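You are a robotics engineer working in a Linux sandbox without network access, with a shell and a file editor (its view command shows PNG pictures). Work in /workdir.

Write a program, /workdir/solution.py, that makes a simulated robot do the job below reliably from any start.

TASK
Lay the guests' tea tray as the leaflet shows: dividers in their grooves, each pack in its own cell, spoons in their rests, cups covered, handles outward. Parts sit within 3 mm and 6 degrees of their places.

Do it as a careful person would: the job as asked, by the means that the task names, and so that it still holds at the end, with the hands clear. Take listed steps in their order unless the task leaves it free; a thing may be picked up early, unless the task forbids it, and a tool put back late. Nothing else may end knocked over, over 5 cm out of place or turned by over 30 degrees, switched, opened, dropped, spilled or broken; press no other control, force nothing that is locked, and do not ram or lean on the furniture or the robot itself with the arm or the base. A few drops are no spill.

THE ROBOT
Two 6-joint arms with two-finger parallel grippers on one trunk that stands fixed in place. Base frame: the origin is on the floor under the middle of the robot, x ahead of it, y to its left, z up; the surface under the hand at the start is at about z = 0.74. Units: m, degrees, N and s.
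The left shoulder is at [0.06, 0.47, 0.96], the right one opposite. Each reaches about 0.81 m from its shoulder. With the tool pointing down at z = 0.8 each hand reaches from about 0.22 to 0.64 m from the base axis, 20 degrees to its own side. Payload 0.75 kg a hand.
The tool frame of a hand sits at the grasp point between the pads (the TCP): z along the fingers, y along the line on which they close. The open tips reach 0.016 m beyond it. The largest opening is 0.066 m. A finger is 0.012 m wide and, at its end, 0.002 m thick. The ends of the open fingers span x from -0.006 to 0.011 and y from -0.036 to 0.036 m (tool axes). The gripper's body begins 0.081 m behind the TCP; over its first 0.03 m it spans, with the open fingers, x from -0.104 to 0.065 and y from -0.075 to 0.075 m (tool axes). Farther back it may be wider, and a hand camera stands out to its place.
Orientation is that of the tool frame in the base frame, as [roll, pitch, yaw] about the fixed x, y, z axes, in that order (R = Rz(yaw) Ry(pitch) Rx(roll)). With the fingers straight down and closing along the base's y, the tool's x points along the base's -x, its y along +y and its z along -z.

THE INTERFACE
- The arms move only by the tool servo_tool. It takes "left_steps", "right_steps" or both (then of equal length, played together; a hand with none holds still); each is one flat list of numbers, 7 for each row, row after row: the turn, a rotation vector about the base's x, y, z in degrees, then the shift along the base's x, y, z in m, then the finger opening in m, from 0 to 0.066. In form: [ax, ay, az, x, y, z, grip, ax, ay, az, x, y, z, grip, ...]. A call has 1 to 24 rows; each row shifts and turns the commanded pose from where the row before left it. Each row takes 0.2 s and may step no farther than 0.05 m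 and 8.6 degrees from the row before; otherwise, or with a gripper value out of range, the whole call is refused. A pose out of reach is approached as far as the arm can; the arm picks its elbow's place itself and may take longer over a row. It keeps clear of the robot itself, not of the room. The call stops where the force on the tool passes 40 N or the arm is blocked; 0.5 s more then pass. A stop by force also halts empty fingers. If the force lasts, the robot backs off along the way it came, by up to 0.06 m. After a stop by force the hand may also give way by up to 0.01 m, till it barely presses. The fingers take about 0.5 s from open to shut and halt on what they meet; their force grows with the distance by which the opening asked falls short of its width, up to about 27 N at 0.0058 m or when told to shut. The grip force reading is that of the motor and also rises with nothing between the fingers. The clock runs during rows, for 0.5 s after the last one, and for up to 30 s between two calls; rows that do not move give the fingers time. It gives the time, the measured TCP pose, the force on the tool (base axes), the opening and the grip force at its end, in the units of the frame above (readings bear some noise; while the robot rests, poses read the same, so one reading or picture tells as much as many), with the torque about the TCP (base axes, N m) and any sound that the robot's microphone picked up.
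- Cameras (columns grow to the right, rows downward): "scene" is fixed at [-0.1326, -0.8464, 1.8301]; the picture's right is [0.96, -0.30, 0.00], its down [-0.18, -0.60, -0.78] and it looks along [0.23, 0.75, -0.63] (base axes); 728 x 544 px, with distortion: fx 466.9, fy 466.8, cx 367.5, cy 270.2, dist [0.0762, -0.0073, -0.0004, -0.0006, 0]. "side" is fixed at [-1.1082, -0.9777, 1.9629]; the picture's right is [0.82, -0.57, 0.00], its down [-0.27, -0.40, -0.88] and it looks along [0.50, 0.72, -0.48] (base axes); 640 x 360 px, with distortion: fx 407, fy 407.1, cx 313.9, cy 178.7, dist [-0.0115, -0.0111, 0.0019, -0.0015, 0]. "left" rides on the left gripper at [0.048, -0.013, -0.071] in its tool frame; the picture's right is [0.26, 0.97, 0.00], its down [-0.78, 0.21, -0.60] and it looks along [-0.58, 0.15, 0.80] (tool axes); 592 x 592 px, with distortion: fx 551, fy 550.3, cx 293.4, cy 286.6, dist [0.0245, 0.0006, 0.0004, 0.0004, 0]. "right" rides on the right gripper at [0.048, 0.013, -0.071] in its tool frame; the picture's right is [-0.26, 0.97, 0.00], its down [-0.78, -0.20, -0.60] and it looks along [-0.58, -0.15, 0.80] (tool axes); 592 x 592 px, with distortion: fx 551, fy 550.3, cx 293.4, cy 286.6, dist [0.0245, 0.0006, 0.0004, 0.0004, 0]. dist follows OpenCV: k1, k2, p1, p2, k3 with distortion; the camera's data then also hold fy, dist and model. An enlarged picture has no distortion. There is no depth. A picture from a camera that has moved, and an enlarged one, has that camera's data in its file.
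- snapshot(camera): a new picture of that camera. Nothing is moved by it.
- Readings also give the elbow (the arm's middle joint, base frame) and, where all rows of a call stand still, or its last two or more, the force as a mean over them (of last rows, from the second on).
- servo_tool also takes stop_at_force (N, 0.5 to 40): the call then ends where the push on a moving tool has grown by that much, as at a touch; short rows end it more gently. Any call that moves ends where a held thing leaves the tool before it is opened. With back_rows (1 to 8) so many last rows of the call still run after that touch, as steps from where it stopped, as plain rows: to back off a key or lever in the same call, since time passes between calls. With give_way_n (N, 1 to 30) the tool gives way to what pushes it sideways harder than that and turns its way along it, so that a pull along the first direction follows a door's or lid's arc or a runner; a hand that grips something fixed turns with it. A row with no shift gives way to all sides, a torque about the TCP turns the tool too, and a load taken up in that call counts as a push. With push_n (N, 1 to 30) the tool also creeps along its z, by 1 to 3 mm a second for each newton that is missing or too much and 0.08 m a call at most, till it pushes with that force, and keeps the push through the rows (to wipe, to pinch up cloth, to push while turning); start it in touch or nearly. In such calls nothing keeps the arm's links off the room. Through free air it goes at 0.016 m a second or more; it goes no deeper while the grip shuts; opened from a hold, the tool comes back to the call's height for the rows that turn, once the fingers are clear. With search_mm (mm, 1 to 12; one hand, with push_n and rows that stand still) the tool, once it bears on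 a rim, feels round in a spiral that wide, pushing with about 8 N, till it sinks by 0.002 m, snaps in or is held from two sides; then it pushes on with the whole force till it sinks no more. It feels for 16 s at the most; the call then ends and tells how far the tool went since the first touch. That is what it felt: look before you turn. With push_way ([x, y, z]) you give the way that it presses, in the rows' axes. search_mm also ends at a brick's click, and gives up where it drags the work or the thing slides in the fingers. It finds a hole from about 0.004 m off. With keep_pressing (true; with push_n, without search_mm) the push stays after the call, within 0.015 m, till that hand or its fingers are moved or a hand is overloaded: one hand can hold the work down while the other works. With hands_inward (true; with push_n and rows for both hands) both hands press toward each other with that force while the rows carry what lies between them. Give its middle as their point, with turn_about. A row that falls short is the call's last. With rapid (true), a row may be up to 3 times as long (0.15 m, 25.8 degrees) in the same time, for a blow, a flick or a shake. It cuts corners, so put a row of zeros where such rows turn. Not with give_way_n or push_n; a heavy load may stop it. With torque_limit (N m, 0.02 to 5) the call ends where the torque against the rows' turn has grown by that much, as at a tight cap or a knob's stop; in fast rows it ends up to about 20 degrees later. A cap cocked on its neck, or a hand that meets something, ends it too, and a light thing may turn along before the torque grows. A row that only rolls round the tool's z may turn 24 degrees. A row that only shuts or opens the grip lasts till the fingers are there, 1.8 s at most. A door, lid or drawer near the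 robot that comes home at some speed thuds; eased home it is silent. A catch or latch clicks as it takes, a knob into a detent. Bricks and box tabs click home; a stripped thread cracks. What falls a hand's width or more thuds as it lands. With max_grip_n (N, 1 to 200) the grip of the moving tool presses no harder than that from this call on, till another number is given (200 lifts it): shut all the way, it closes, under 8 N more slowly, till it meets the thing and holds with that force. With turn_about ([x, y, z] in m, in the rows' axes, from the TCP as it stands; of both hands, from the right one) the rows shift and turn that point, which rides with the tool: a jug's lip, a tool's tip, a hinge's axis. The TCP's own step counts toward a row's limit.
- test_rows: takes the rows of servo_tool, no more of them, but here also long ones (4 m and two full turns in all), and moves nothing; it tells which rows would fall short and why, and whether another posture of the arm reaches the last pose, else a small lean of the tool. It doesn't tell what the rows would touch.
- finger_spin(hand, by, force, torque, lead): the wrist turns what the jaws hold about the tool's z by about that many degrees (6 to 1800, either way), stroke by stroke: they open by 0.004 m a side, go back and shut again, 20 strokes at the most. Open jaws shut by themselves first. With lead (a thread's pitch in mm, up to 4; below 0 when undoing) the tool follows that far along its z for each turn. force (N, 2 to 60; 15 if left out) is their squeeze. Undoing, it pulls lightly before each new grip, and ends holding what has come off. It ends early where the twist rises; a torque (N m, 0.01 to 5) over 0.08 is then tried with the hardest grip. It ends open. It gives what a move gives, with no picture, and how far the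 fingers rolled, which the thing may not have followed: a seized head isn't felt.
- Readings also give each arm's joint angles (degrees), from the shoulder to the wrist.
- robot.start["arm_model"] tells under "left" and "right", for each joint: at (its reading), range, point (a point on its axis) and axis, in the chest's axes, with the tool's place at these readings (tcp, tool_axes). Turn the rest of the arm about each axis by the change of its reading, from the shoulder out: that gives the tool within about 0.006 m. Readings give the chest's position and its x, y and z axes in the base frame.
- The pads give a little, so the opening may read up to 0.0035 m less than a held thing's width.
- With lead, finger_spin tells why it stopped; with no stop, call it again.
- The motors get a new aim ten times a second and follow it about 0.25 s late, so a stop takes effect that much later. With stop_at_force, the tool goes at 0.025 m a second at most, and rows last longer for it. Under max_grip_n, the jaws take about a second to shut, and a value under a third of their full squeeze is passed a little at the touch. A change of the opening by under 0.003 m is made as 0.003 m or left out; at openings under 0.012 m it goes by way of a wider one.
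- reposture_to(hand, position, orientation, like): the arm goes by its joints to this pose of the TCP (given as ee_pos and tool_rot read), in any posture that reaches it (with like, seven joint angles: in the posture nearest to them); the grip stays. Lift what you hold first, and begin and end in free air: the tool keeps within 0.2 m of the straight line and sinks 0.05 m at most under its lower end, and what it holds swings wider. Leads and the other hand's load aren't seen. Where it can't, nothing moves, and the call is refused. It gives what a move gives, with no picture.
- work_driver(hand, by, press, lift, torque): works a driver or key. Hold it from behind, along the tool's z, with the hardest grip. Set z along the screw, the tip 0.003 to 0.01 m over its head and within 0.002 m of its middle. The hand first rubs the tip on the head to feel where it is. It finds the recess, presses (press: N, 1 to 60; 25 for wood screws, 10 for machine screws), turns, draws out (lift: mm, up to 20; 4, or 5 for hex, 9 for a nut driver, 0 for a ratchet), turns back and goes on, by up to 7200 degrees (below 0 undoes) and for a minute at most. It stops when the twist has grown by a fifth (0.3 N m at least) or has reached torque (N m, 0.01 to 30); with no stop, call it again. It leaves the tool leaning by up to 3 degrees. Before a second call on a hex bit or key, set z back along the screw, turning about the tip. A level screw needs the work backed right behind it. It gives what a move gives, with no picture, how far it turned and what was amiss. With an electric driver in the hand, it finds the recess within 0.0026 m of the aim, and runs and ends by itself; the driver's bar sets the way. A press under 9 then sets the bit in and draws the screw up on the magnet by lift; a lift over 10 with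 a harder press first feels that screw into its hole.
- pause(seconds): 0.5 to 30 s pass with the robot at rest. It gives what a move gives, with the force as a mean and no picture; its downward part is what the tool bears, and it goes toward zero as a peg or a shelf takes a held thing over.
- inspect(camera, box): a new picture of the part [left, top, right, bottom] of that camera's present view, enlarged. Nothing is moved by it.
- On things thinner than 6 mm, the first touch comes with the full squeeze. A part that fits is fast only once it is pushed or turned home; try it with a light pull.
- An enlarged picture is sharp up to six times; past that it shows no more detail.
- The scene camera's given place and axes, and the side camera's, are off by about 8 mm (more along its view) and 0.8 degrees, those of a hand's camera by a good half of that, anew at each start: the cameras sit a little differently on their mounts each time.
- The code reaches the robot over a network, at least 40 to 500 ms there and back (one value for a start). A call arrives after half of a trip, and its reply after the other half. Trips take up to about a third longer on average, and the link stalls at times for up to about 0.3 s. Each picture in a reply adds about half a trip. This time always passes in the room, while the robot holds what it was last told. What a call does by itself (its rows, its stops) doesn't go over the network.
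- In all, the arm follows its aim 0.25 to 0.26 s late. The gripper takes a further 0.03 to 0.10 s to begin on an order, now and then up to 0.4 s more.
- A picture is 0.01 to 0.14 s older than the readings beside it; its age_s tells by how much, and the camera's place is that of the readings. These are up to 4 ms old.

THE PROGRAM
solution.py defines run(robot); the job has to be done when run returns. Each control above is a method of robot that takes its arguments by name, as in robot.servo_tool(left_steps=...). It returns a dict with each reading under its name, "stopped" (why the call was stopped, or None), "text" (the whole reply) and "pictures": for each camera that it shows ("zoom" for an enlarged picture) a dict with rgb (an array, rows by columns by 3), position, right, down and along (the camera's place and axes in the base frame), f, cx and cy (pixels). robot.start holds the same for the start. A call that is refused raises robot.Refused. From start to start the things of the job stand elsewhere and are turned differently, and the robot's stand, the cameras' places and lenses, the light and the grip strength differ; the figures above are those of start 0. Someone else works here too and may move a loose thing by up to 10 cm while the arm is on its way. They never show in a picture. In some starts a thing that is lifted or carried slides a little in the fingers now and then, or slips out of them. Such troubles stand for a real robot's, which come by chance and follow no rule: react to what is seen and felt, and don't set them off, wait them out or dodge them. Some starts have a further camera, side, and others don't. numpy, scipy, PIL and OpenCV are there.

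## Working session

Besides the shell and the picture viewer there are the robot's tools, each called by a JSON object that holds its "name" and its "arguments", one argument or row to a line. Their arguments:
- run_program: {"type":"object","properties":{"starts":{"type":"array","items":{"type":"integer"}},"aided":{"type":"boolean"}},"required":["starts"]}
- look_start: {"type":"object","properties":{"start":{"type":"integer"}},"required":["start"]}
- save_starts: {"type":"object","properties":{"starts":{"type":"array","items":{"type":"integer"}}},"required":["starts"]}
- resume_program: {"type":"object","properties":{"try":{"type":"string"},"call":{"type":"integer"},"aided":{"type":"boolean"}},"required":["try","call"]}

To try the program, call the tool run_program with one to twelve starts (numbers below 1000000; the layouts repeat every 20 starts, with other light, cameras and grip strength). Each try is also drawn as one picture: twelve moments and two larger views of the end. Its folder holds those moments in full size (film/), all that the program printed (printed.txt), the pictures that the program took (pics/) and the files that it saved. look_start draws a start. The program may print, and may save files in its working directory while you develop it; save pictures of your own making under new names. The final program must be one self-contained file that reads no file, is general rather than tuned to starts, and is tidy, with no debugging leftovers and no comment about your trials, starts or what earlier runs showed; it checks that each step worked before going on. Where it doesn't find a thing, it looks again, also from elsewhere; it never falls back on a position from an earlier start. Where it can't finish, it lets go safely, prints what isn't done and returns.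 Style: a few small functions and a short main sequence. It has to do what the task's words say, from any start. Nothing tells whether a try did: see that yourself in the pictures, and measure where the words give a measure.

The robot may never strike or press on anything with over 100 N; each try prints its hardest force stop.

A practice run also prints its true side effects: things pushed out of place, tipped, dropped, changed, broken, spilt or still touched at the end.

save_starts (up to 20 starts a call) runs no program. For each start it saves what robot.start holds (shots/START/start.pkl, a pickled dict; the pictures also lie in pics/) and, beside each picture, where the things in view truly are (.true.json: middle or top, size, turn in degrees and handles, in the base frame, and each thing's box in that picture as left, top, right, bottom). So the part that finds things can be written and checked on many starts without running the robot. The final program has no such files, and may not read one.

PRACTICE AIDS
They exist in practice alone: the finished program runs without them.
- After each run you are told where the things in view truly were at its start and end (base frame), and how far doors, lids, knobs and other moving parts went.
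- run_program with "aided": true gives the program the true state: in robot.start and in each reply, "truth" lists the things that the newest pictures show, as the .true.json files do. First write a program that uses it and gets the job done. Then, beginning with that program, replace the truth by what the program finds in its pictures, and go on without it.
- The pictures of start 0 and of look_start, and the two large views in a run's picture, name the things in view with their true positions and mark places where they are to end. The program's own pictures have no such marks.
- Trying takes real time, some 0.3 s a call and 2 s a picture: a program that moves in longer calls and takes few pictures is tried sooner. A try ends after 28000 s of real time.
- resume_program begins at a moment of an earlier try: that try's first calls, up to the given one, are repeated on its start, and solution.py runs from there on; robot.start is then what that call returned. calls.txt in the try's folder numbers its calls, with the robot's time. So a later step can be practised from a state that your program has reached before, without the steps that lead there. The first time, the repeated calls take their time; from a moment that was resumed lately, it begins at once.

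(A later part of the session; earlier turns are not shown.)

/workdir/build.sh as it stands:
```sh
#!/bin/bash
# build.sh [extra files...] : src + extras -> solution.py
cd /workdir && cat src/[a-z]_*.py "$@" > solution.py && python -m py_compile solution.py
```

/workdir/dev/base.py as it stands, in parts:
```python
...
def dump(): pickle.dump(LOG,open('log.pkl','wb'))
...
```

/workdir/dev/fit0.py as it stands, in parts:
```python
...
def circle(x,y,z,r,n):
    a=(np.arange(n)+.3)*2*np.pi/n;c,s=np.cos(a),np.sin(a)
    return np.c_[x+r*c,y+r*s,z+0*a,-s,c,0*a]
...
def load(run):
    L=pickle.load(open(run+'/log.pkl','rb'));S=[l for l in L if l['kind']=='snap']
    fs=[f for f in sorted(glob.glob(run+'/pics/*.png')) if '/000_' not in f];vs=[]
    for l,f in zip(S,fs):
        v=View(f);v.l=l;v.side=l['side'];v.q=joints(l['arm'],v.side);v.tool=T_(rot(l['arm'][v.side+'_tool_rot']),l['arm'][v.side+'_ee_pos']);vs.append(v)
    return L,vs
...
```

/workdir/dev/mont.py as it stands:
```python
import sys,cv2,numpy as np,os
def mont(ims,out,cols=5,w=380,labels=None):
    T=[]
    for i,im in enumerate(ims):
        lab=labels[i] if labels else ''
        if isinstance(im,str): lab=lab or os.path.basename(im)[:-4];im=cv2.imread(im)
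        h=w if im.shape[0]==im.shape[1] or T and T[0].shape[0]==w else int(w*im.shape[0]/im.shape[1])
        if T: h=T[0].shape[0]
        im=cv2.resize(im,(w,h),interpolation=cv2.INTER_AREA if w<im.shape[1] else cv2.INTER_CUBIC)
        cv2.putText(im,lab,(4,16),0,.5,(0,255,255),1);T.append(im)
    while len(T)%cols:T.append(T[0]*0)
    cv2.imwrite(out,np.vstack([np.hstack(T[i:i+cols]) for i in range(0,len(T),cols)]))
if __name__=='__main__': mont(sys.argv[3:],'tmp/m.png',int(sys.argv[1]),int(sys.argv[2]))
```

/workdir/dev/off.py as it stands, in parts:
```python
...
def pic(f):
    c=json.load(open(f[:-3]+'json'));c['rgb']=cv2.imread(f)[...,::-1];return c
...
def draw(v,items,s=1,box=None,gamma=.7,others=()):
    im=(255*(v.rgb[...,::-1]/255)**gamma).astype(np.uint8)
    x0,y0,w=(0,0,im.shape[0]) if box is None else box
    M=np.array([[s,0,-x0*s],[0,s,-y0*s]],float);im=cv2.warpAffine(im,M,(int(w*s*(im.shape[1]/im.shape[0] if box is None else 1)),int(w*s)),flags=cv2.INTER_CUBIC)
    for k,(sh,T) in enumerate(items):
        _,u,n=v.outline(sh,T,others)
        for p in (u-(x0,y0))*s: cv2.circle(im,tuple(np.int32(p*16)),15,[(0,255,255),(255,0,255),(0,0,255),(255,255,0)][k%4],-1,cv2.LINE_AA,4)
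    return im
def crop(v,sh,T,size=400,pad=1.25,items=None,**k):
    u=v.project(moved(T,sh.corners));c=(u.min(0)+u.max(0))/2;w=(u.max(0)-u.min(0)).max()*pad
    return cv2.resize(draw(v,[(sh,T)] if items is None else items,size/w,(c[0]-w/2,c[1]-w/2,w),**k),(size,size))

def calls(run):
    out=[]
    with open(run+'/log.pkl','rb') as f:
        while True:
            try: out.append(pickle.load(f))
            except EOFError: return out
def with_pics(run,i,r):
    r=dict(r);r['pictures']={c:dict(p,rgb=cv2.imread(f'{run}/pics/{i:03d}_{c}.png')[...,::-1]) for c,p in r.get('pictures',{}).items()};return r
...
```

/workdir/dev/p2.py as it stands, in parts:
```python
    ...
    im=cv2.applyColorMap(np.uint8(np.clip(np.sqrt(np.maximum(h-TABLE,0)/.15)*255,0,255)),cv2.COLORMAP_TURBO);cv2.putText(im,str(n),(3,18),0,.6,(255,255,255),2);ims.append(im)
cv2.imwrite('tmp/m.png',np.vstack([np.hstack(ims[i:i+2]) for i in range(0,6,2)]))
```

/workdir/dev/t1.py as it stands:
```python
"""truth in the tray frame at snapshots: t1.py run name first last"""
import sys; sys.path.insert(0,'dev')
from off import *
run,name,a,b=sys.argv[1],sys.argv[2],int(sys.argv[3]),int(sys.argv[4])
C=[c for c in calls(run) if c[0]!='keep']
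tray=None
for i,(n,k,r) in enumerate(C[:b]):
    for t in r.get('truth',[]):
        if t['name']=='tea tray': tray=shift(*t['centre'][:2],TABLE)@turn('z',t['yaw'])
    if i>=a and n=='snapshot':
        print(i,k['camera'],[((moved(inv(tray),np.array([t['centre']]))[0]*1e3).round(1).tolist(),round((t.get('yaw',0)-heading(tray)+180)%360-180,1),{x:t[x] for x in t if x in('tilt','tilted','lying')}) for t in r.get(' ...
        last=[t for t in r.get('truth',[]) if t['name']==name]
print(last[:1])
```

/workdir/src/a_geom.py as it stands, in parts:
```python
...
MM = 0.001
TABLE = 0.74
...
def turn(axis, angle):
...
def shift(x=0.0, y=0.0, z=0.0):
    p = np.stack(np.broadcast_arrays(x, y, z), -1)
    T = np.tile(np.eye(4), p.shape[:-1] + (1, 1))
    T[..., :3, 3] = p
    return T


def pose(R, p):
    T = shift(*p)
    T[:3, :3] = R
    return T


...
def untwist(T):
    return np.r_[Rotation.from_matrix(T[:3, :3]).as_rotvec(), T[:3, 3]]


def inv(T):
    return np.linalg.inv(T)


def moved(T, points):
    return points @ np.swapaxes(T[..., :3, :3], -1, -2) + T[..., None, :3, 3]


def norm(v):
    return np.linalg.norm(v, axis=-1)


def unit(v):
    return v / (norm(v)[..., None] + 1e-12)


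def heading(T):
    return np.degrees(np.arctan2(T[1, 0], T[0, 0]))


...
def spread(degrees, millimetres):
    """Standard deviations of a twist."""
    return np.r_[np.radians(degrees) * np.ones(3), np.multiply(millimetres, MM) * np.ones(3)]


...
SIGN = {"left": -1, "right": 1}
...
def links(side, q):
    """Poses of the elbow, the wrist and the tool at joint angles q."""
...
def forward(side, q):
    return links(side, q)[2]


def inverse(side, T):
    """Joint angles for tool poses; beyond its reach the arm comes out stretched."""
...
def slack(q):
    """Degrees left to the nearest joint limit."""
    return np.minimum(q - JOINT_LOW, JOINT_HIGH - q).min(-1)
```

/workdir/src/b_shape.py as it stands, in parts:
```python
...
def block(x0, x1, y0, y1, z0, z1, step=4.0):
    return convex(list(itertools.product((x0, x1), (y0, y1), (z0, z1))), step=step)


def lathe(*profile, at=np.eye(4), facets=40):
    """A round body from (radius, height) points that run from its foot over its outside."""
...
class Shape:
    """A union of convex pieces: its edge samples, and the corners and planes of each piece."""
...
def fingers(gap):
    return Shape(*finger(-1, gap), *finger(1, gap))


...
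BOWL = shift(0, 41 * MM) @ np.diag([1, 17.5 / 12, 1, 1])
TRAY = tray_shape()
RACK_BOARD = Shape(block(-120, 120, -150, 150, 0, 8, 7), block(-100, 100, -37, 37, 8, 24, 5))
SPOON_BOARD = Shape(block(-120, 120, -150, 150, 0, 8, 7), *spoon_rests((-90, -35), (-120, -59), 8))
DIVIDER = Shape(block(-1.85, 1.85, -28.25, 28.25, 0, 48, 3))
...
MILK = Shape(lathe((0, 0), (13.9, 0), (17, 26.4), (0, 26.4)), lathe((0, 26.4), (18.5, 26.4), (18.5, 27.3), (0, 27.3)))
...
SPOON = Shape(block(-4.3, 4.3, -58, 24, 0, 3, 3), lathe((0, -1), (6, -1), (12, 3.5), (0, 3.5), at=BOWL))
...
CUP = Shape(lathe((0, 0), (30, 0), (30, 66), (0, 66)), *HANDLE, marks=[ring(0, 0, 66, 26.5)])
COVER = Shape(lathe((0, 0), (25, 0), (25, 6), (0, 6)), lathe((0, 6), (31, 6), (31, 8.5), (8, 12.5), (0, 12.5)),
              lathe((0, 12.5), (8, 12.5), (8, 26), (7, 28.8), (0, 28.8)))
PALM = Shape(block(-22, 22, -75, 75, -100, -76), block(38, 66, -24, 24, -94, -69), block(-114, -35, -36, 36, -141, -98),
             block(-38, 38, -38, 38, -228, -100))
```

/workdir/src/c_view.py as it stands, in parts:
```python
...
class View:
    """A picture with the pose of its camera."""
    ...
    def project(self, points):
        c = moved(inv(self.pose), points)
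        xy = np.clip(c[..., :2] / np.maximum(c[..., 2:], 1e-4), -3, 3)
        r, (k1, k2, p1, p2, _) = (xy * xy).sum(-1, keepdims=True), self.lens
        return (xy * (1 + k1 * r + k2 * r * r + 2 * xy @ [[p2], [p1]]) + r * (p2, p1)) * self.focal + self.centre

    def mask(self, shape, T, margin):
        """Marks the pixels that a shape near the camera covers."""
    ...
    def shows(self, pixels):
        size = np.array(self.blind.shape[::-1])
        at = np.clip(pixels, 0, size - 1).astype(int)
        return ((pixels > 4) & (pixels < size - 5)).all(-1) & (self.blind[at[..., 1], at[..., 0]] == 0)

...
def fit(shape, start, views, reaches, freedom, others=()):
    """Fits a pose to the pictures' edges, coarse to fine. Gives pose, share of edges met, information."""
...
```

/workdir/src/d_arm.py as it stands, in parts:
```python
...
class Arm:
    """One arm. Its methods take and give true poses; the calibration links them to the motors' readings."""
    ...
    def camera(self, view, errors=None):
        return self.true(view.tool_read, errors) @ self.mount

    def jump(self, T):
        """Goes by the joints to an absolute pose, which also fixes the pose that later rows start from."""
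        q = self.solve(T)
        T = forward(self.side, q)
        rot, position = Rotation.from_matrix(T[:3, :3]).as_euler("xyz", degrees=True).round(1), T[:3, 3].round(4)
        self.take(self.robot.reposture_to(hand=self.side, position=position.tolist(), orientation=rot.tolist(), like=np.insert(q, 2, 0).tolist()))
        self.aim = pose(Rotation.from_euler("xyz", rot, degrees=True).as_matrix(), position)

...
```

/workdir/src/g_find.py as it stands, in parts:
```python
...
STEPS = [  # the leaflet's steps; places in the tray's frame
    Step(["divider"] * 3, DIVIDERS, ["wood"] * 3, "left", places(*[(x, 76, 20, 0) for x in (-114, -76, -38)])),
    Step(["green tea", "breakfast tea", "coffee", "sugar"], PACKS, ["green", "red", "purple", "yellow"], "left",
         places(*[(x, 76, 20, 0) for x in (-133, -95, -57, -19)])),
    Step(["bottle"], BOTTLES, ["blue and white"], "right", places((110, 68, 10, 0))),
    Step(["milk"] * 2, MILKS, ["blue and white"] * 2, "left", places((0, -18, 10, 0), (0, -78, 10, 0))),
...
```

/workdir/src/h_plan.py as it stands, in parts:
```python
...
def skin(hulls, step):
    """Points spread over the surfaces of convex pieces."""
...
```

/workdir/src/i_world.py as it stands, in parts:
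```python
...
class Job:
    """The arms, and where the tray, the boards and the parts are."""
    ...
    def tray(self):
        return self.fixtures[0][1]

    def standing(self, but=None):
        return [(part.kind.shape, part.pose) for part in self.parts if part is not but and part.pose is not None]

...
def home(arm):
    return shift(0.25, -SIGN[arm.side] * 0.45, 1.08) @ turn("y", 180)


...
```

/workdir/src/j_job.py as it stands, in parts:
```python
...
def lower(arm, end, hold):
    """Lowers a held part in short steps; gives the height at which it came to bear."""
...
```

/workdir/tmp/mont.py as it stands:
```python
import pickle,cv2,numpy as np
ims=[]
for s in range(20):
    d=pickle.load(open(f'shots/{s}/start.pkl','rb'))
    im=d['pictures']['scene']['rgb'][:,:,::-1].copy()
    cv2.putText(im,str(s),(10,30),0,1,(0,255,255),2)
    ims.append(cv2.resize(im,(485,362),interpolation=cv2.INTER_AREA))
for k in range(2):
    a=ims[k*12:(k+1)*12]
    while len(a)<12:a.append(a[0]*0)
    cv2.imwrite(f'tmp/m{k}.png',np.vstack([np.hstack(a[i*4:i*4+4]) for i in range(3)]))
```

```bash
cd /workdir
cat > dev/e20.py <<'E'
import pickle
def run(robot):
    arms = [Arm(robot, s) for s in SIGN]
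    for a in arms: a.jump(home(a))
    rng = np.random.default_rng(1); out = []
    for arm in arms:
        s = SIGN[arm.side]
        arm.jump(shift(0.36, -s * 0.2, 0.98) @ turn('z', s * 40) @ turn('y', 180))
        n = 0
        while n < (450 if s < 0 else 120):
            T = shift(rng.uniform(.2, .38), -s * rng.uniform(-.12, .5), rng.uniform(.76, .95)) @ turn('z', rng.uniform(-180, 180)) @ turn('y', 180 + rng.uniform(0, 60)) @ turn('z', rng.uniform(-180, 180))
            q = inverse(arm.side, T)
            if slack(q) < 4 or norm(forward(arm.side, q)[:3, 3] - T[:3, 3]) > 1e-3 or abs(q[3]) > 100: continue
            if moved(T, PALM.corners)[:, 0].min() > 0.2: continue
            way = [arm.aim] + list(forward(arm.side, np.linspace(arm.angles, q, 5)[1:]))
            rows = []
            for A, B in zip(way, way[1:]): rows += [*np.degrees(untwist(B @ inv(A))[:3]), *(B - A)[:3, 3], 0.066]
            try: r = robot.test_rows(**{arm.side + '_steps': [float(v) for v in rows]})
            except robot.Refused as e: r = {'text': 'refused ' + str(e)}
            out.append((arm.side, q, r['text'])); n += 1
        arm.jump(home(arm))
    pickle.dump(out, open('out.pkl', 'wb'))
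note = keep = lambda *a: None
E
./build.sh dev/e20.py
```

```text
(no output)
```

{"name": "run_program", "arguments": {
  "starts": [6]
}}

```text
start 6: the program ran to its end; ended at 117 s after 576 calls; force stops 0; side effects: none; picture: runs/023_start6/film.png
truly, at the start (base frame, m): tea tray middle [0.378, 0.139, 0.765], turned -90.0 degrees; divider middle [0.423, 0.532, 0.772], turned -93.0 degrees; divider middle [0.418, 0.458, 0.772], turned -93.0 degrees; divider middle [0.414, 0.383, 0.772], turned -93.0 degrees; green tea pack middle [0.551, 0.417, 0.781], turned -9.0 degrees; breakfast tea pack middle [0.529, 0.547, 0.781], turned -93.0 degrees; coffee pack middle [0.574, 0.34, 0.779], turned 108.0 degrees; sugar pack middle [0.525, 0.483, 0.781], turned -93.0 degrees; tea cup middle [0.565, -0.121, 0.781], turned -99.0 degrees; cup cover middle [0.43, -0.287, 0.762], turned 82.0 degrees; coffee spoon middle [0.345, -0.098, 0.761], turned -97.0 degrees; tea cup middle [0.527, -0.261, 0.781], turned 4.0 degrees; cup cover middle [0.317, -0.305, 0.762], turned 40.0 degrees; milk portion middle [0.295, 0.407, 0.762], turned -5.0 degrees; coffee spoon middle [0.339, -0.153, 0.761], turned -97.0 degrees; sealed water bottle middle [0.443, -0.161, 0.819], turned -97.0 degrees
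truly, at the end (base frame, m): tea tray middle [0.378, 0.139, 0.765], turned -90.0 degrees; divider middle [0.423, 0.532, 0.772], turned -93.0 degrees; divider middle [0.418, 0.458, 0.772], turned -93.0 degrees; divider middle [0.414, 0.383, 0.772], turned -93.0 degrees; green tea pack middle [0.551, 0.417, 0.781], turned -9.0 degrees; breakfast tea pack middle [0.529, 0.547, 0.781], turned -93.0 degrees; coffee pack middle [0.574, 0.34, 0.779], turned 108.0 degrees; sugar pack middle [0.525, 0.483, 0.781], turned -93.0 degrees; tea cup middle [0.565, -0.121, 0.781], turned -99.0 degrees; cup cover middle [0.43, -0.287, 0.762], turned 82.0 degrees; milk portion middle [0.31, 0.561, 0.762], turned 111.0 degrees; coffee spoon middle [0.345, -0.098, 0.761], turned -97.0 degrees; tea cup middle [0.527, -0.261, 0.781], turned 4.0 degrees; cup cover middle [0.317, -0.305, 0.762], turned 40.0 degrees; milk portion middle [0.295, 0.407, 0.762], turned -5.0 degrees; coffee spoon middle [0.339, -0.153, 0.761], turned -97.0 degrees
```

```bash
cd /workdir && cat > /tmp/a.py <<'E'
import sys; sys.path.insert(0,'dev')
from off import *
import re,collections
O=pickle.load(open('runs/023_start6/out.pkl','rb'))
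cnt=collections.Counter(re.sub(r'[-\d.]+','#',t)[:170] for _,_,t in O)
for l,c in cnt.most_common(8): print(c,repr(l))
body=np.array(['body' in t for _,_,t in O]);ok=np.array(['short' not in t or 'none' in t.lower() for _,_,t in O])
print(body.sum(),ok.sum())
im=np.full((700,1200,3),255,np.uint8)
for (s,q,t),b in zip(O,body):
    e,w,T=links(s,q)
    for k,p in enumerate([w[:3,3], min(moved(T,PALM.corners),key=lambda p:p[0])]):
        y=p[1]*(-SIGN[s])
        cv2.circle(im,(int(k*600+(0.65-y)*700),int((0.42-p[0])*1500)),3,(0,0,255) if b else (0,160,0),-1)
for k in (0,1):
    for y in np.arange(-.2,.7,.1): cv2.putText(im,'%.1f'%y,(int(k*600+(0.65-y)*700),690),0,.4,(0,0,0))
    for x in np.arange(0,.42,.05): cv2.putText(im,'%.2f'%x,(k*600,int((0.42-x)*1500)),0,.4,(0,0,0))
cv2.imwrite('tmp/m.png',im)
E
python /tmp/a.py
```

```text
484 'every row is in reach'
55 "left hand would fall short: row # (row #: the arm would meet the robot's body; short by # m and # degrees; no clear posture reaches the last pose from here; it does with "
15 "left hand would fall short: row # (row #: the arm would meet the robot's body; short by # m and # degrees; no clear posture reaches the last pose from here)"
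7 "right hand would fall short: row # (row #: the arm would meet the robot's body; short by # m and # degrees; no clear posture reaches the last pose from here)"
6 "right hand would fall short: row # (row #: the arm would meet the robot's body; short by # m and # degrees; no clear posture reaches the last pose from here; it does with"
1 "left hand would fall short: row # (row #: the arm would meet the robot's body; short by # m and # degrees; another posture of the arm reaches the last pose)"
1 "left hand would fall short: row #, # (row #: the arm would meet the robot's body; short by # m and # degrees; no clear posture reaches the last pose from here; it does wi"
1 "right hand would fall short: row #, # (row #: the arm would meet the robot's body; short by # m and # degrees; no clear posture reaches the last pose from here)"
86 484
```

View /workdir/tmp/m.png

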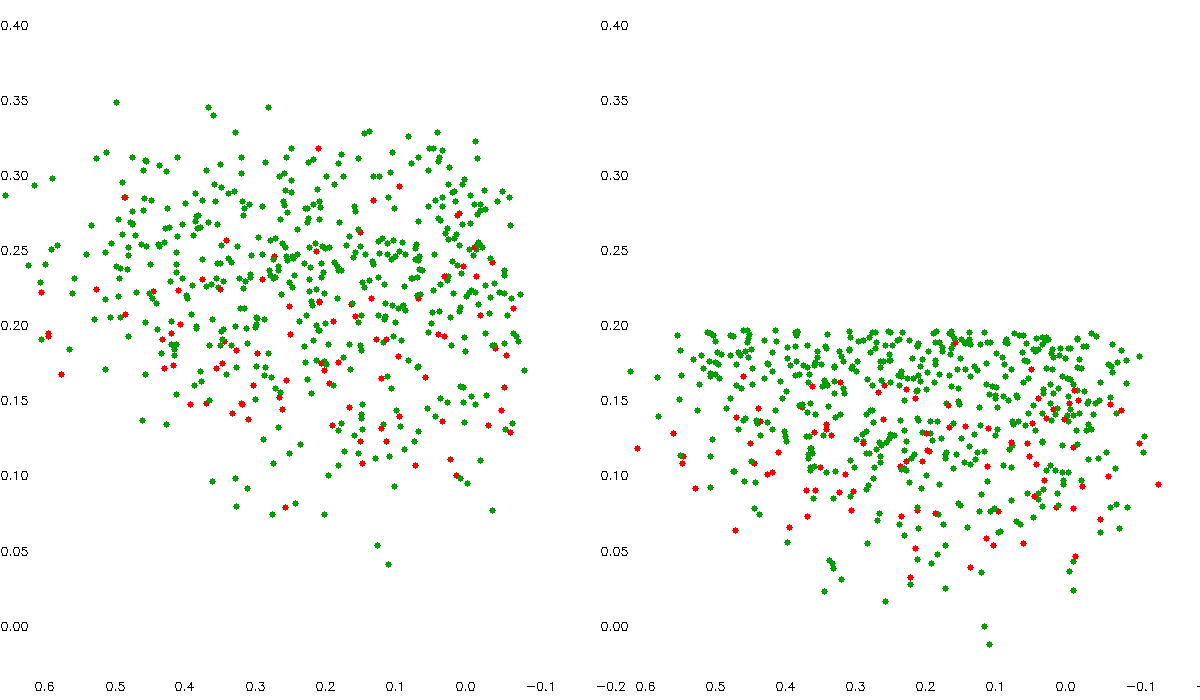

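```bash
cd /workdir && cat > /tmp/a.py <<'E'
import sys; sys.path.insert(0,'dev')
from off import *
import re,collections
O=pickle.load(open('runs/023_start6/out.pkl','rb'))
body=np.array(['body' in t for _,_,t in O])
H=np.vstack([skin(PALM.hulls,12*MM),skin(fingers(66).hulls,10*MM)])
P=np.array([moved(forward(s,q),H)*(1,-SIGN[s],1) for s,q,t in O])
res=[]
for x in np.arange(.1,.33,.005):
  for z in np.arange(.72,1.0,.005):
    hit=((P[...,0]<x)&(P[...,2]<z)).any(1); res.append(((hit!=body).sum(),(body&~hit).sum(),round(x,3),round(z,3)))
print(sorted(res)[:8]); print(sorted(r for r in res if r[1]<=1)[:4])
_,_,x,z=sorted(res)[0]
hit=((P[...,0]<x)&(P[...,2]<z)).any(1)
for (s,q,t),b,h,p in zip(O,body,hit,P):
    if b!=h: print(s,b,q.round(),forward(s,q)[:3,3],p[:,2].min().round(3),re.findall(r'short by [\d.]+',t)[-1:])
E
python /tmp/a.py | head -40
```

```text
[(np.int64(21), np.int64(13), np.float64(0.18), np.float64(0.825)), (np.int64(22), np.int64(14), np.float64(0.175), np.float64(0.83)), (np.int64(24), np.int64(10), np.float64(0.175), np.float64(0.84)), (np.int64(24), np.int64(11), np.float64(0.18), np.float64(0.83)), (np.int64(24), np.int64(13), np.float64(0.175), np.float64(0.835)), (np.int64(24), np.int64(16), np.float64(0.18), np.float64(0.82)), (np.int64(25), np.int64(8), np.float64(0.18), np.float64(0.835)), (np.int64(25), np.int64(12), np.float64(0.17), np.float64(0.845))]
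[(np.int64(96), np.int64(1), np.float64(0.17), np.float64(0.895)), (np.int64(99), np.int64(1), np.float64(0.175), np.float64(0.89)), (np.int64(104), np.int64(0), np.float64(0.17), np.float64(0.9)), (np.int64(111), np.int64(0), np.float64(0.17), np.float64(0.905))]
left True [-39. -14. 155.  32.  60.  -1.] [0.214 0.477 0.863] 0.839 ['short by 0.011']
left False [  51.   14.  136.   34.   24. -130.] [0.228 0.196 0.787] 0.764 []
left False [ 74.  57.  64. -56.  48. -26.] [ 0.349 -0.082  0.778] 0.747 []
left True [-14.   1. 158.  38.  31.  94.] [0.23  0.448 0.79 ] 0.768 ['short by 0.019']
left True [  24.   -8.  155.  -37.   45. -130.] [0.248 0.479 0.835] 0.808 ['short by 0.009']
left True [ 26. -25. 163. -18.  29. -90.] [0.229 0.421 0.841] 0.82 ['short by 0.016']
left True [ 57.  25. 102.  21.  64. -33.] [0.214 0.11  0.837] 0.811 ['short by 0.003']
left True [  30.  -29.  160.   -0.   39. -159.] [0.207 0.385 0.86 ] 0.843 ['short by 0.007']
left False [  79.   55.   71.  -61.   53. -135.] [ 0.304 -0.072  0.777] 0.745 []
left True [ 45. -23. 163. -42.  56. 160.] [0.215 0.471 0.865] 0.838 ['short by 0.03']
left True [ 13. -11. 157.  14.  33. 101.] [0.225 0.404 0.819] 0.804 ['short by 0.005']
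left False [ 81.  50.  82. -62.  66. 155.] [0.297 0.011 0.782] 0.754 []
left True [ 39.   1. 149. -34.  72. 138.] [0.211 0.483 0.867] 0.842 ['short by 0.011']
left True [69. 52. 67.  4. 90. 88.] [0.205 0.058 0.773] 0.744 ['short by 0.004']
left True [  50.    3.  156.  -65.   46. -125.] [0.272 0.423 0.825] 0.791 ['short by 0.025']
left True [-40.  -6. 163.  59.  50. -76.] [0.235 0.445 0.839] 0.804 ['short by 0.004']
left True [  51.  -18.  161.  -43.   72. -154.] [0.207 0.495 0.893] 0.858 ['short by 0.025']
right False [ -9.  23. 141.   2.  51.   4.] [ 0.203 -0.488  0.762] 0.749 []
right False [ 76.  62.  63. -57.  80. -84.] [ 0.342 -0.017  0.771] 0.725 []
right False [ 68.  38. 104. -48.  53. -40.] [ 0.323 -0.132  0.767] 0.752 []
right False [ -3.   5. 158.  15.  19.  13.] [ 0.231 -0.463  0.768] 0.751 []
```

```bash
cd /workdir && cat > /tmp/a.py <<'E'
import sys; sys.path.insert(0,'dev')
from off import *
import re,collections
O=pickle.load(open('runs/023_start6/out.pkl','rb'))
body=np.array(['body' in t for _,_,t in O])
O.append(('left',np.array([59.3, 21.2, 125.3, -52.3, 30.7, -71.8]),''))
H=np.vstack([PALM.corners,fingers(66).corners])
P=np.array([moved(forward(s,q),H)*(1,-SIGN[s],1) for s,q,t in O]);last=P[-1];P=P[:-1];q=np.array([o[1] for o in O[:-1]])
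far=q[:,2]<147
res=[]
for x in np.arange(0,.2,.01):
  for z in np.arange(.7,.9,.01):
    d=np.hypot(np.maximum(P[...,0]-x,0),np.maximum(P[...,2]-z,0)).min(1)
    for m in np.arange(0.01,.2,.005):
        hit=d<m; res.append((int((hit&~body)[far].sum()+4*(body&~hit)[far].sum()),int((body&~hit)[far].sum()),round(x,3),round(z,3),round(m,3),round(np.hypot(np.maximum(last[...,0]-x,0),np.maximum(last[...,2]-z,0)).min(),3)))
for r in sorted(res)[:5]: print(*r)
print(last[last[:,0]<.21].round(3))
_,_,x,z,m,_=sorted(res)[0]
hit=np.hypot(np.maximum(P[...,0]-x,0),np.maximum(P[...,2]-z,0)).min(1)<m
r=np.hypot(P[...,0]-.06,P[...,1]-.47).min(1)
print(sorted(r[body&~hit].round(3))); print(sorted(r[~body&~hit].round(3))[:20]); print(sorted(q[body&~hit,2].round()))
E
python /tmp/a.py | sed 's/np.float64//g'
```

```text
20 2 0.15 0.8 0.035 0.033
21 1 0.14 0.8 0.045 0.04
23 1 0.15 0.81 0.035 0.026
23 3 0.13 0.79 0.055 0.054
24 1 0.13 0.8 0.055 0.048
[[0.152 0.217 0.863]
 [0.172 0.218 0.825]
 [0.156 0.145 0.864]
 [0.176 0.146 0.826]
 [0.179 0.221 0.975]
 [0.184 0.145 0.976]]
[(0.015), (0.028), (0.054), (0.061), (0.065), (0.074), (0.076), (0.085), (0.09), (0.093), (0.098), (0.113), (0.119), (0.312), (0.331)]
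[(0.041), (0.045), (0.047), (0.047), (0.047), (0.051), (0.053), (0.06), (0.063), (0.069), (0.07), (0.075), (0.076), (0.077), (0.081), (0.082), (0.084), (0.084), (0.085), (0.086)]
[(102.0), (106.0), (149.0), (152.0), (155.0), (155.0), (156.0), (157.0), (158.0), (159.0), (160.0), (161.0), (163.0), (163.0), (163.0)]
```

```bash
cd /workdir
cat > dev/rep.py <<'E'
"""rebuilds views and job states of a dev run"""
from off import *
class Replay:
    def __init__(s,run):
        s.run=run=run if '/' in run else '/workdir/runs/'+run;s.raw=calls(run);s.files=[f for f in sorted(glob.glob(run+'/pics/*.png')) if '/000_' not in f]
        s.start=with_pics(run,0,s.raw[0][2]);s.shots=[];s.states=[];s.replies=[];n=-1;k=0
        s.files=[f for f in s.files]
        for name,a,r in s.raw:
            if name!='keep':
                n+=1;s.replies.append(r)
                if name=='snapshot': k+=1
            elif a=='view': s.shots.append((n,s.files[k-1],r))
            elif a=='job': s.states.append((n,r[0]))
        s.ground=next((st['ground'] for _,st in s.states if st['ground'] is not None),None)
    def job(s,call):
        st=[x for n,x in s.states if n<=call][-1];j=Job(s)
        j.fixtures=list(zip((TRAY,RACK_BOARD,SPOON_BOARD),st['fixtures']));j.ground=s.ground;j.drawn_to=j.tray
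        allp=[T for step in STEPS for T in step.places]
        for p,(_,T,place) in zip(j.parts,st['parts']): p.pose=T;p.place=None if place is None else [q for q in allp if np.allclose(q,place)][0]
        for a,(e,m,c,q) in zip(j.arms,st['arms']):
            a.errors,a.mount,a.cast,a.angles=e,m,c,q;a.read=forward(a.side,q);a.lens.pose=m;a.lens.mask(fingers(66),np.eye(4),2*MM)
        return j
    def views(s,j,a,b):
        out=[]
        for n,f,(side,P,w,tool) in s.shots:
            if a<=n<=b:
                v=View(pic(f));v.arm=j.arms[side=='right'];v.n=n;v.name=f'{n}{side[0]}';v.tool=tool
                v.tool_read=v.read@inv(v.arm.given_mount);v.pose=v.arm.camera(v);v.mask(fingers(round(w/MM)),v.pose@inv(v.arm.mount),MM);out.append(v)
        return out
    def truth(s,call,name):
        return [t for t in s.replies[call].get('truth',[]) if name in t['name']]
    def true_tray(s,call):
        t=[t for r in s.replies[:call+1] for t in r.get('truth',[]) if t['name']=='tea tray'][-1];return shift(*t['centre'][:2],TABLE)@turn('z',t['yaw'])
def sheet(ims,cols,f='/workdir/tmp/m.png'):
    ims=list(ims);ims+=[ims[0]*0]*(-len(ims)%cols);cv2.imwrite(f,np.vstack([np.hstack(ims[i:i+cols]) for i in range(0,len(ims),cols)]))
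E
cat > /tmp/a.py <<'E'
import sys; sys.path.insert(0,'dev')
from rep import *
R=Replay('022_start8');j=R.job(450);V=R.views(j,442,450)+R.views(j,100,175)[-7:][::4]
print([v.name for v in V])
sheet([cv2.resize(draw(v,[]),(440,440)) for v in V],3)
E
python /tmp/a.py
```

```text
['444r', '446r', '448r', '450r', '137l', '156l']
```

View /workdir/tmp/m.png

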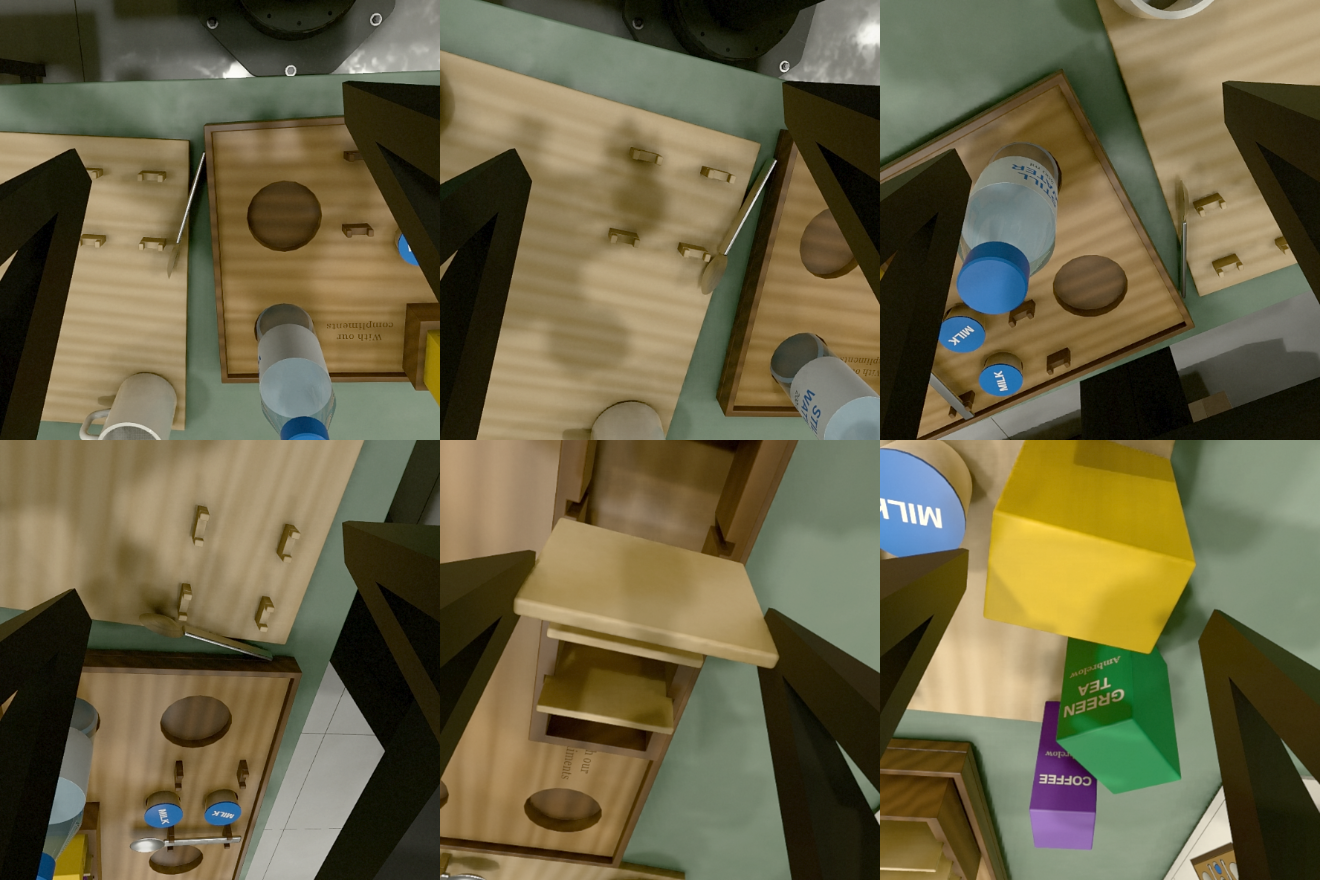

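```bash
cd /workdir && cat > /tmp/a.py <<'E'
import sys; sys.path.insert(0,'dev')
from rep import *
R=Replay('022_start8');j=R.job(450);V=R.views(j,442,450)
T=shift(.365,-.158,.746)@turn('z',85);T=j.tray@inv(R.true_tray(450))@T
ims=[crop(v,SPOON,T,330,1.0,items=[]) for v in V]
W=R.views(j,380,440);print([v.name for v in W])
for v in W:
    for c in (379,406,431):
        pass
j2=R.job(431);sp=[p.pose for p in j2.parts if p.name=='spoon'];j3=R.job(379);sp3=[p.pose for p in j3.parts if p.name=='spoon']
B=Shape(lathe((0,-1),(12,-1),(12,3),(0,3),at=BOWL))
def best(W,Ts):
    out=[]
    for v in W:
        for T in Ts:
            u=v.project(moved(T,B.corners))
            if v.shows(u).mean()>.8 and np.ptp(u,axis=0).max()>60: out.append(crop(v,B,T,330,1.7,items=[]))
    return out
o=best(W,[sp[0],sp3[1]]);print(len(o));ims+=o[:8]
sheet(ims,4)
E
python /tmp/a.py
```

```text
['382r', '384r', '389r', '391r', '406r', '409l', '412l', '417l', '419l', '431l', '434r', '436r']
0
```

View /workdir/tmp/m.png

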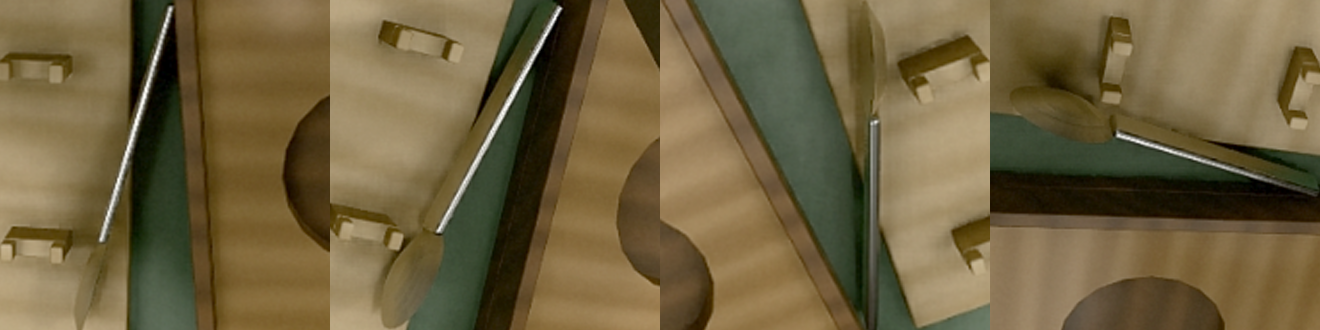

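```bash
cd /workdir && cat > /tmp/a.py <<'E'
import sys; sys.path.insert(0,'dev')
from rep import *
out=[]
B=Shape(lathe((0,-1),(12,-1),(12,3),(0,3),at=BOWL))
for run in ('022_start8','022_start2','022_start17'):
    R=Replay(run);j=R.job(50);j2=R.job(10000 if '17' in run else 630)
    Ts=[p.pose for J in (j,j2) for p in J.parts if p.name=='spoon' and p.pose is not None]
    c=[]
    for v in R.views(j,350,700)+R.views(j,0,50):
        for k,T in enumerate(Ts):
            u=v.project(moved(T,B.corners));e=(inv(T)@v.pose)[:3,3]-(0,.041,0)
            if v.shows(u).mean()>.9 and (k<2 and v.n<400 or k>=2 and v.n>560): c.append((norm(e),np.degrees(np.arcsin(unit(e)[2])),v,T))
    c.sort(key=lambda x:x[0]*(x[1]+10))
    for d,el,v,T in c[:4]:
        im=crop(v,B,T,330,1.8,items=[]);cv2.putText(im,'%s d%.2f el%d'%(v.name,d,el),(5,20),0,.5,(0,0,255));out.append(im)
sheet(out,4)
E
python /tmp/a.py
```

```text
(no output)
```

View /workdir/tmp/m.png

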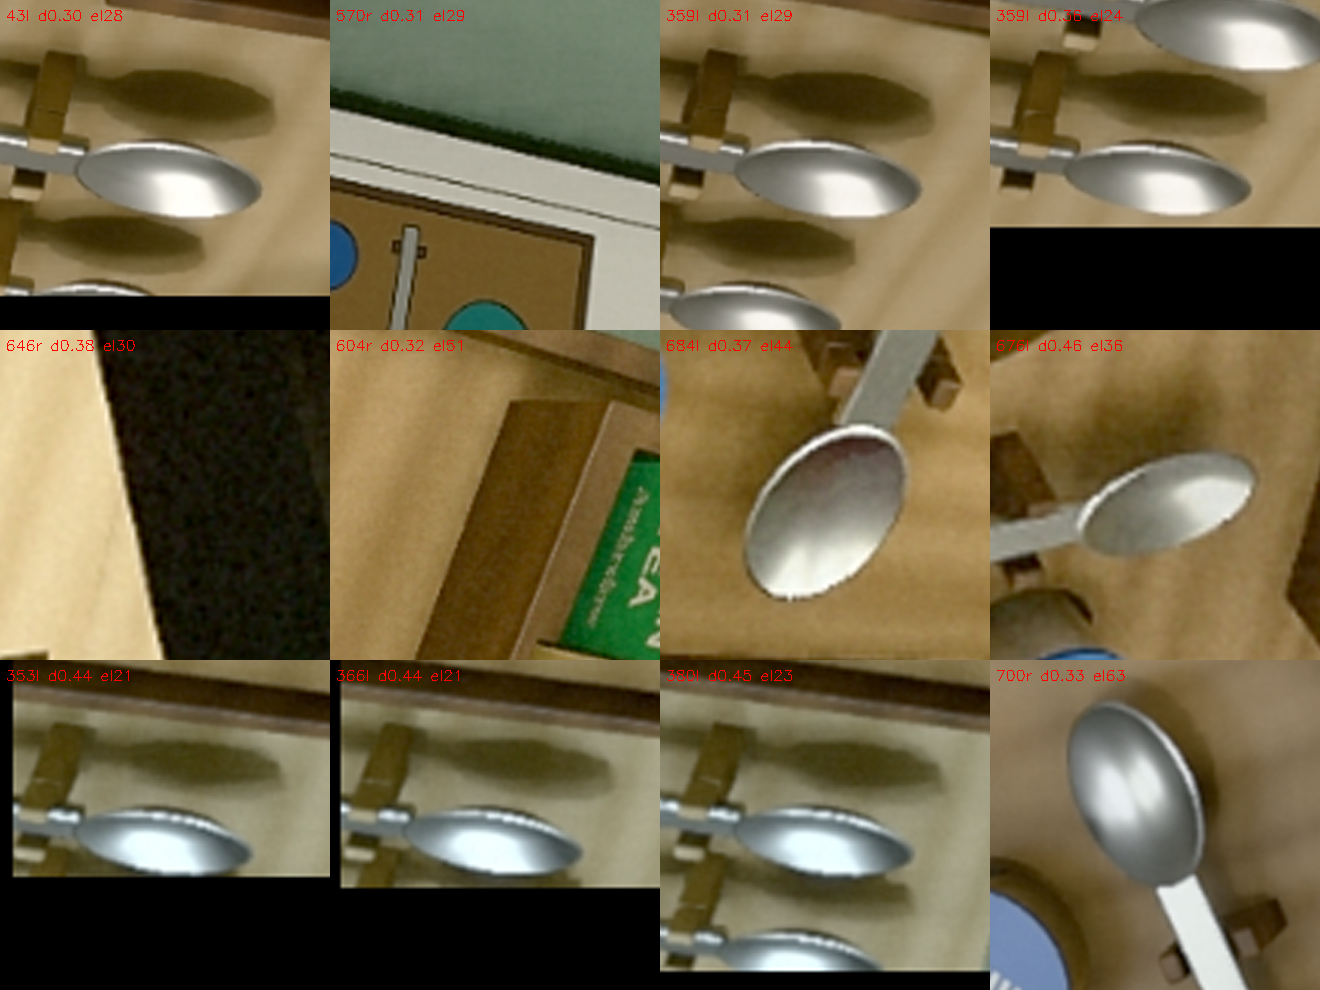

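```bash
cd /workdir && cat > /tmp/a.py <<'E'
import sys; sys.path.insert(0,'dev')
from rep import *
R=Replay('022_start8');last=None
for i in range(434,len(R.replies)):
    t=[(t['centre'],t['yaw'],t['tilt'],t['foot_top_z']) for t in R.truth(i,'spoon') if t['centre'][1]<-.05]
    if t and t!=last: print(i,t);last=t
for i in (438,439,440): print(R.replies[i]['right_ee_pos'],R.replies[i]['time_s'])
last=None
for i in range(590,620):
    t=[(t['centre'],t['yaw'],t['tilt'],t['foot_top_z']) for t in R.truth(i,'cover') if t['centre'][0]>.38]
    if t and t!=last: print(i,t);last=t
for i in (597,598,599): print(R.replies[i].get('right_ee_pos'))
E
python /tmp/a.py; python -c "
import json;d=json.load(open('/workdir/runs/022_start8/pics/'+sorted(__import__('os').listdir('/workdir/runs/022_start8/pics'))[-2]));print(list(d))"
```

```text
434 [([0.368, -0.254, 0.761], -94.0, 0, [0.759, 0.763])]
438 [([0.369, -0.253, 0.762], -94.0, 1, [0.759, 0.764])]
439 [([0.371, -0.252, 0.794], -94.0, 1, [0.791, 0.797])]
440 [([0.362, -0.17, 0.755], 126.0, 95, [0.735, 0.774])]
441 [([0.362, -0.17, 0.755], 125.0, 95, [0.735, 0.774])]
504 [([0.362, -0.17, 0.755], 124.0, 96, [0.735, 0.774])]
505 [([0.362, -0.17, 0.755], 123.0, 96, [0.735, 0.774])]
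511 [([0.362, -0.17, 0.755], 122.0, 96, [0.735, 0.774])]
512 [([0.362, -0.17, 0.755], 121.0, 96, [0.735, 0.774])]
513 [([0.362, -0.17, 0.755], 120.0, 96, [0.735, 0.774])]
543 [([0.362, -0.17, 0.755], 119.0, 97, [0.735, 0.774])]
544 [([0.362, -0.17, 0.755], 118.0, 97, [0.735, 0.774])]
557 [([0.362, -0.17, 0.755], 117.0, 97, [0.735, 0.774])]
558 [([0.362, -0.17, 0.755], 116.0, 98, [0.735, 0.774])]
559 [([0.362, -0.17, 0.755], 115.0, 98, [0.735, 0.774])]
560 [([0.362, -0.17, 0.755], 114.0, 98, [0.735, 0.774])]
561 [([0.362, -0.17, 0.755], 113.0, 98, [0.735, 0.774])]
562 [([0.362, -0.169, 0.755], 103.0, 102, [0.735, 0.774])]
563 [([0.365, -0.159, 0.746], 85.0, 157, [0.737, 0.754])]
599 [([0.365, -0.158, 0.746], 85.0, 157, [0.737, 0.754])]
[0.3642, -0.2596, 0.7726] 572.9
[0.3655, -0.2586, 0.8046] 574.4
[0.3842, -0.1571, 0.8995] 577.5
590 [([0.422, -0.418, 0.761], 95.0, 20, [0.736, 0.787])]
597 [([0.424, -0.418, 0.761], 95.0, 19, [0.736, 0.786])]
598 [([0.423, -0.418, 0.761], 96.0, 17, [0.737, 0.785])]
599 [([0.416, -0.443, 0.755], 102.0, 2, [0.739, 0.771])]
[0.422, -0.4257, 0.7794]
[0.423, -0.4259, 0.7796]
[0.4244, -0.4268, 0.8115]
['position', 'right', 'down', 'along', 'f', 'cx', 'cy', 'fy', 'dist', 'model', 'age_s']
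```

```bash
cd /workdir && cat > dev/m5.py <<'E'
"""bias of single-view fits against truth, in the tray frame"""
import sys; sys.path.insert(0,'dev')
from rep import *
NAMES={'coffee spoon':(SPOON,1),'cup cover':(COVER,14.4),'milk portion':(MILK,13.7),'divider':(DIVIDER,24),'tea cup':(CUP,33)}
data=[]
for run in ('022_start17','022_start8','022_start6','022_start2'):
    R=Replay(run)
    for n,f,(side,P,w,tool) in R.shots:
        if n<60 or n>(870 if '17' in run else 655): continue
        j=R.job(n);tt=R.true_tray(n)
        for t in R.truth(n,''):
            if t['name']!='coffee spoon': continue
            c=moved(inv(tt),np.array([t['centre']]))[0]
            if (abs(c[:2])<(.17,.12)).all() and t['tilt']<4 and norm(P[:3,3]-t['centre'])<.2:
                v=R.views(j,n,n)[0];v.pose=P
                data.append((run[9:],n,v,w,j.tray,[(s,T,1.5*MM) for s,T in j.standing() if s is not SPOON],shift(*c)@turn('z',t['yaw']-heading(tt))@shift(z=-1*MM)))
for d in data: d[2].arm=None
pickle.dump([(a,b,v.__dict__,w,T,[([k for k,x in globals().items() if x is s and k.isupper()][0],TT,m) for s,TT,m in o],rel) for a,b,v,w,T,o,rel in data],open('tmp/spoonviews.pkl','wb'))
print(len(data))
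E
python dev/m5.py; cat > /tmp/a.py <<'E'
import sys; sys.path.insert(0,'dev')
from rep import *
D=[]
for a,b,d,w,T,o,rel in pickle.load(open('tmp/spoonviews.pkl','rb')):
    v=View.__new__(View);v.__dict__=d;D.append((a,b,v,w,T,[(globals()[s],TT,m) for s,TT,m in o],rel))
def ev(SP,sz,pz,show=False):
    rows=[]
    for a,b,v,w,T,o,rel in D:
        Tt,s,_=fit(TRAY,T,[v],(8,4,2,1,1),spread((.02,.02,.2),(1,1,sz)),o+[(SP,T@rel,1.5*MM)])
        S,s2,_=fit(SP,Tt@rel,[v],(10,6,3,2,1.5),spread(1,(2,2,pz)),o)
        e=(inv(Tt)@S-rel)[:3,3]*1e3;dz=(Tt-T)[2,3]*1e3
        if s2>.4: rows.append((w>.015,*e,dz,s2))
        if show: print(a,b,w,e.round(1),round(dz,1),round(s,2),round(s2,2))
    r=np.array(rows)
    return ' | '.join('n%d mean %s sd %s'%(len(x),x[:,1:].mean(0).round(2),x[:,1:4].std(0).round(1)) for x in (r[r[:,0]==0],r[r[:,0]==1]))
for sz in (.1,1):
    for pz in (2,.3): print(sz,pz,ev(SPOON,sz,pz))
for hw,z0,z1,bz,by,bl,y0 in [(4.5,0,3,3.5,41,17.5,-58),(4.7,0,3,3.5,41,17.5,-58),(4.5,0,3,3,41,17.5,-58),(4.5,0,3,2,41,17.5,-58),(4.5,0,3,3.5,40,18,-58),(4.5,0,2.5,3.5,41,17.5,-58)]:
    SP=Shape(block(-hw,hw,y0,24,z0,z1,3),lathe((0,-1),(6,-1),(12,bz),(0,bz),at=shift(0,by*MM)@np.diag([1,bl/12,1,1])))
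    print(hw,z0,z1,bz,by,bl,ev(SP,1,2))
E
python /tmp/a.py
```

```text
118
0.1 2 n27 mean [-0.   -0.07  0.31  0.03  0.57] sd [0.4 0.6 0.9] | n20 mean [-0.3   0.09 -0.16  0.05  0.64] sd [0.3 0.8 0.8]
0.1 0.3 n27 mean [0.07 0.19 0.03 0.03 0.56] sd [0.4 0.5 0.1] | n20 mean [-0.23 -0.02 -0.01  0.05  0.63] sd [0.2 0.5 0. ]
1 2 n27 mean [-0.01 -0.1   0.25  0.33  0.57] sd [0.5 0.6 0.8] | n20 mean [-0.35 -0.06 -0.1   0.35  0.64] sd [0.2 0.7 0.7]
1 0.3 n27 mean [0.05 0.26 0.04 0.33 0.56] sd [0.4 0.6 0.1] | n20 mean [-0.27 -0.1  -0.01  0.35  0.64] sd [0.2 0.4 0. ]
4.5 0 3 3.5 41 17.5 n27 mean [0.1  0.36 0.07 0.32 0.58] sd [0.5 0.5 0.7] | n20 mean [-0.4  -0.34  0.12  0.35  0.63] sd [0.3 0.7 0.7]
4.7 0 3 3.5 41 17.5 n27 mean [ 0.01 -0.22 -0.12  0.33  0.56] sd [0.3 0.7 0.8] | n19 mean [-0.43 -0.11 -0.27  0.34  0.62] sd [0.3 0.5 0.4]
4.5 0 3 3 41 17.5 n27 mean [0.09 0.31 0.27 0.32 0.58] sd [0.5 0.5 0.7] | n20 mean [-0.39 -0.31  0.32  0.35  0.64] sd [0.3 0.5 0.7]
4.5 0 3 2 41 17.5 n27 mean [0.1  0.61 0.57 0.35 0.58] sd [0.4 0.6 0.5] | n20 mean [-0.38  0.11  0.66  0.35  0.62] sd [0.3 0.6 0.8]
4.5 0 3 3.5 40 18 n27 mean [0.04 0.66 0.15 0.33 0.58] sd [0.5 0.6 0.6] | n20 mean [-0.43  0.85 -0.05  0.35  0.63] sd [0.3 0.5 0.7]
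4.5 0 2.5 3.5 41 17.5 n27 mean [0.12 0.67 0.23 0.33 0.58] sd [0.5 0.7 0.5] | n20 mean [-0.49 -0.33  0.19  0.35  0.62] sd [0.3 0.6 0.6]
```

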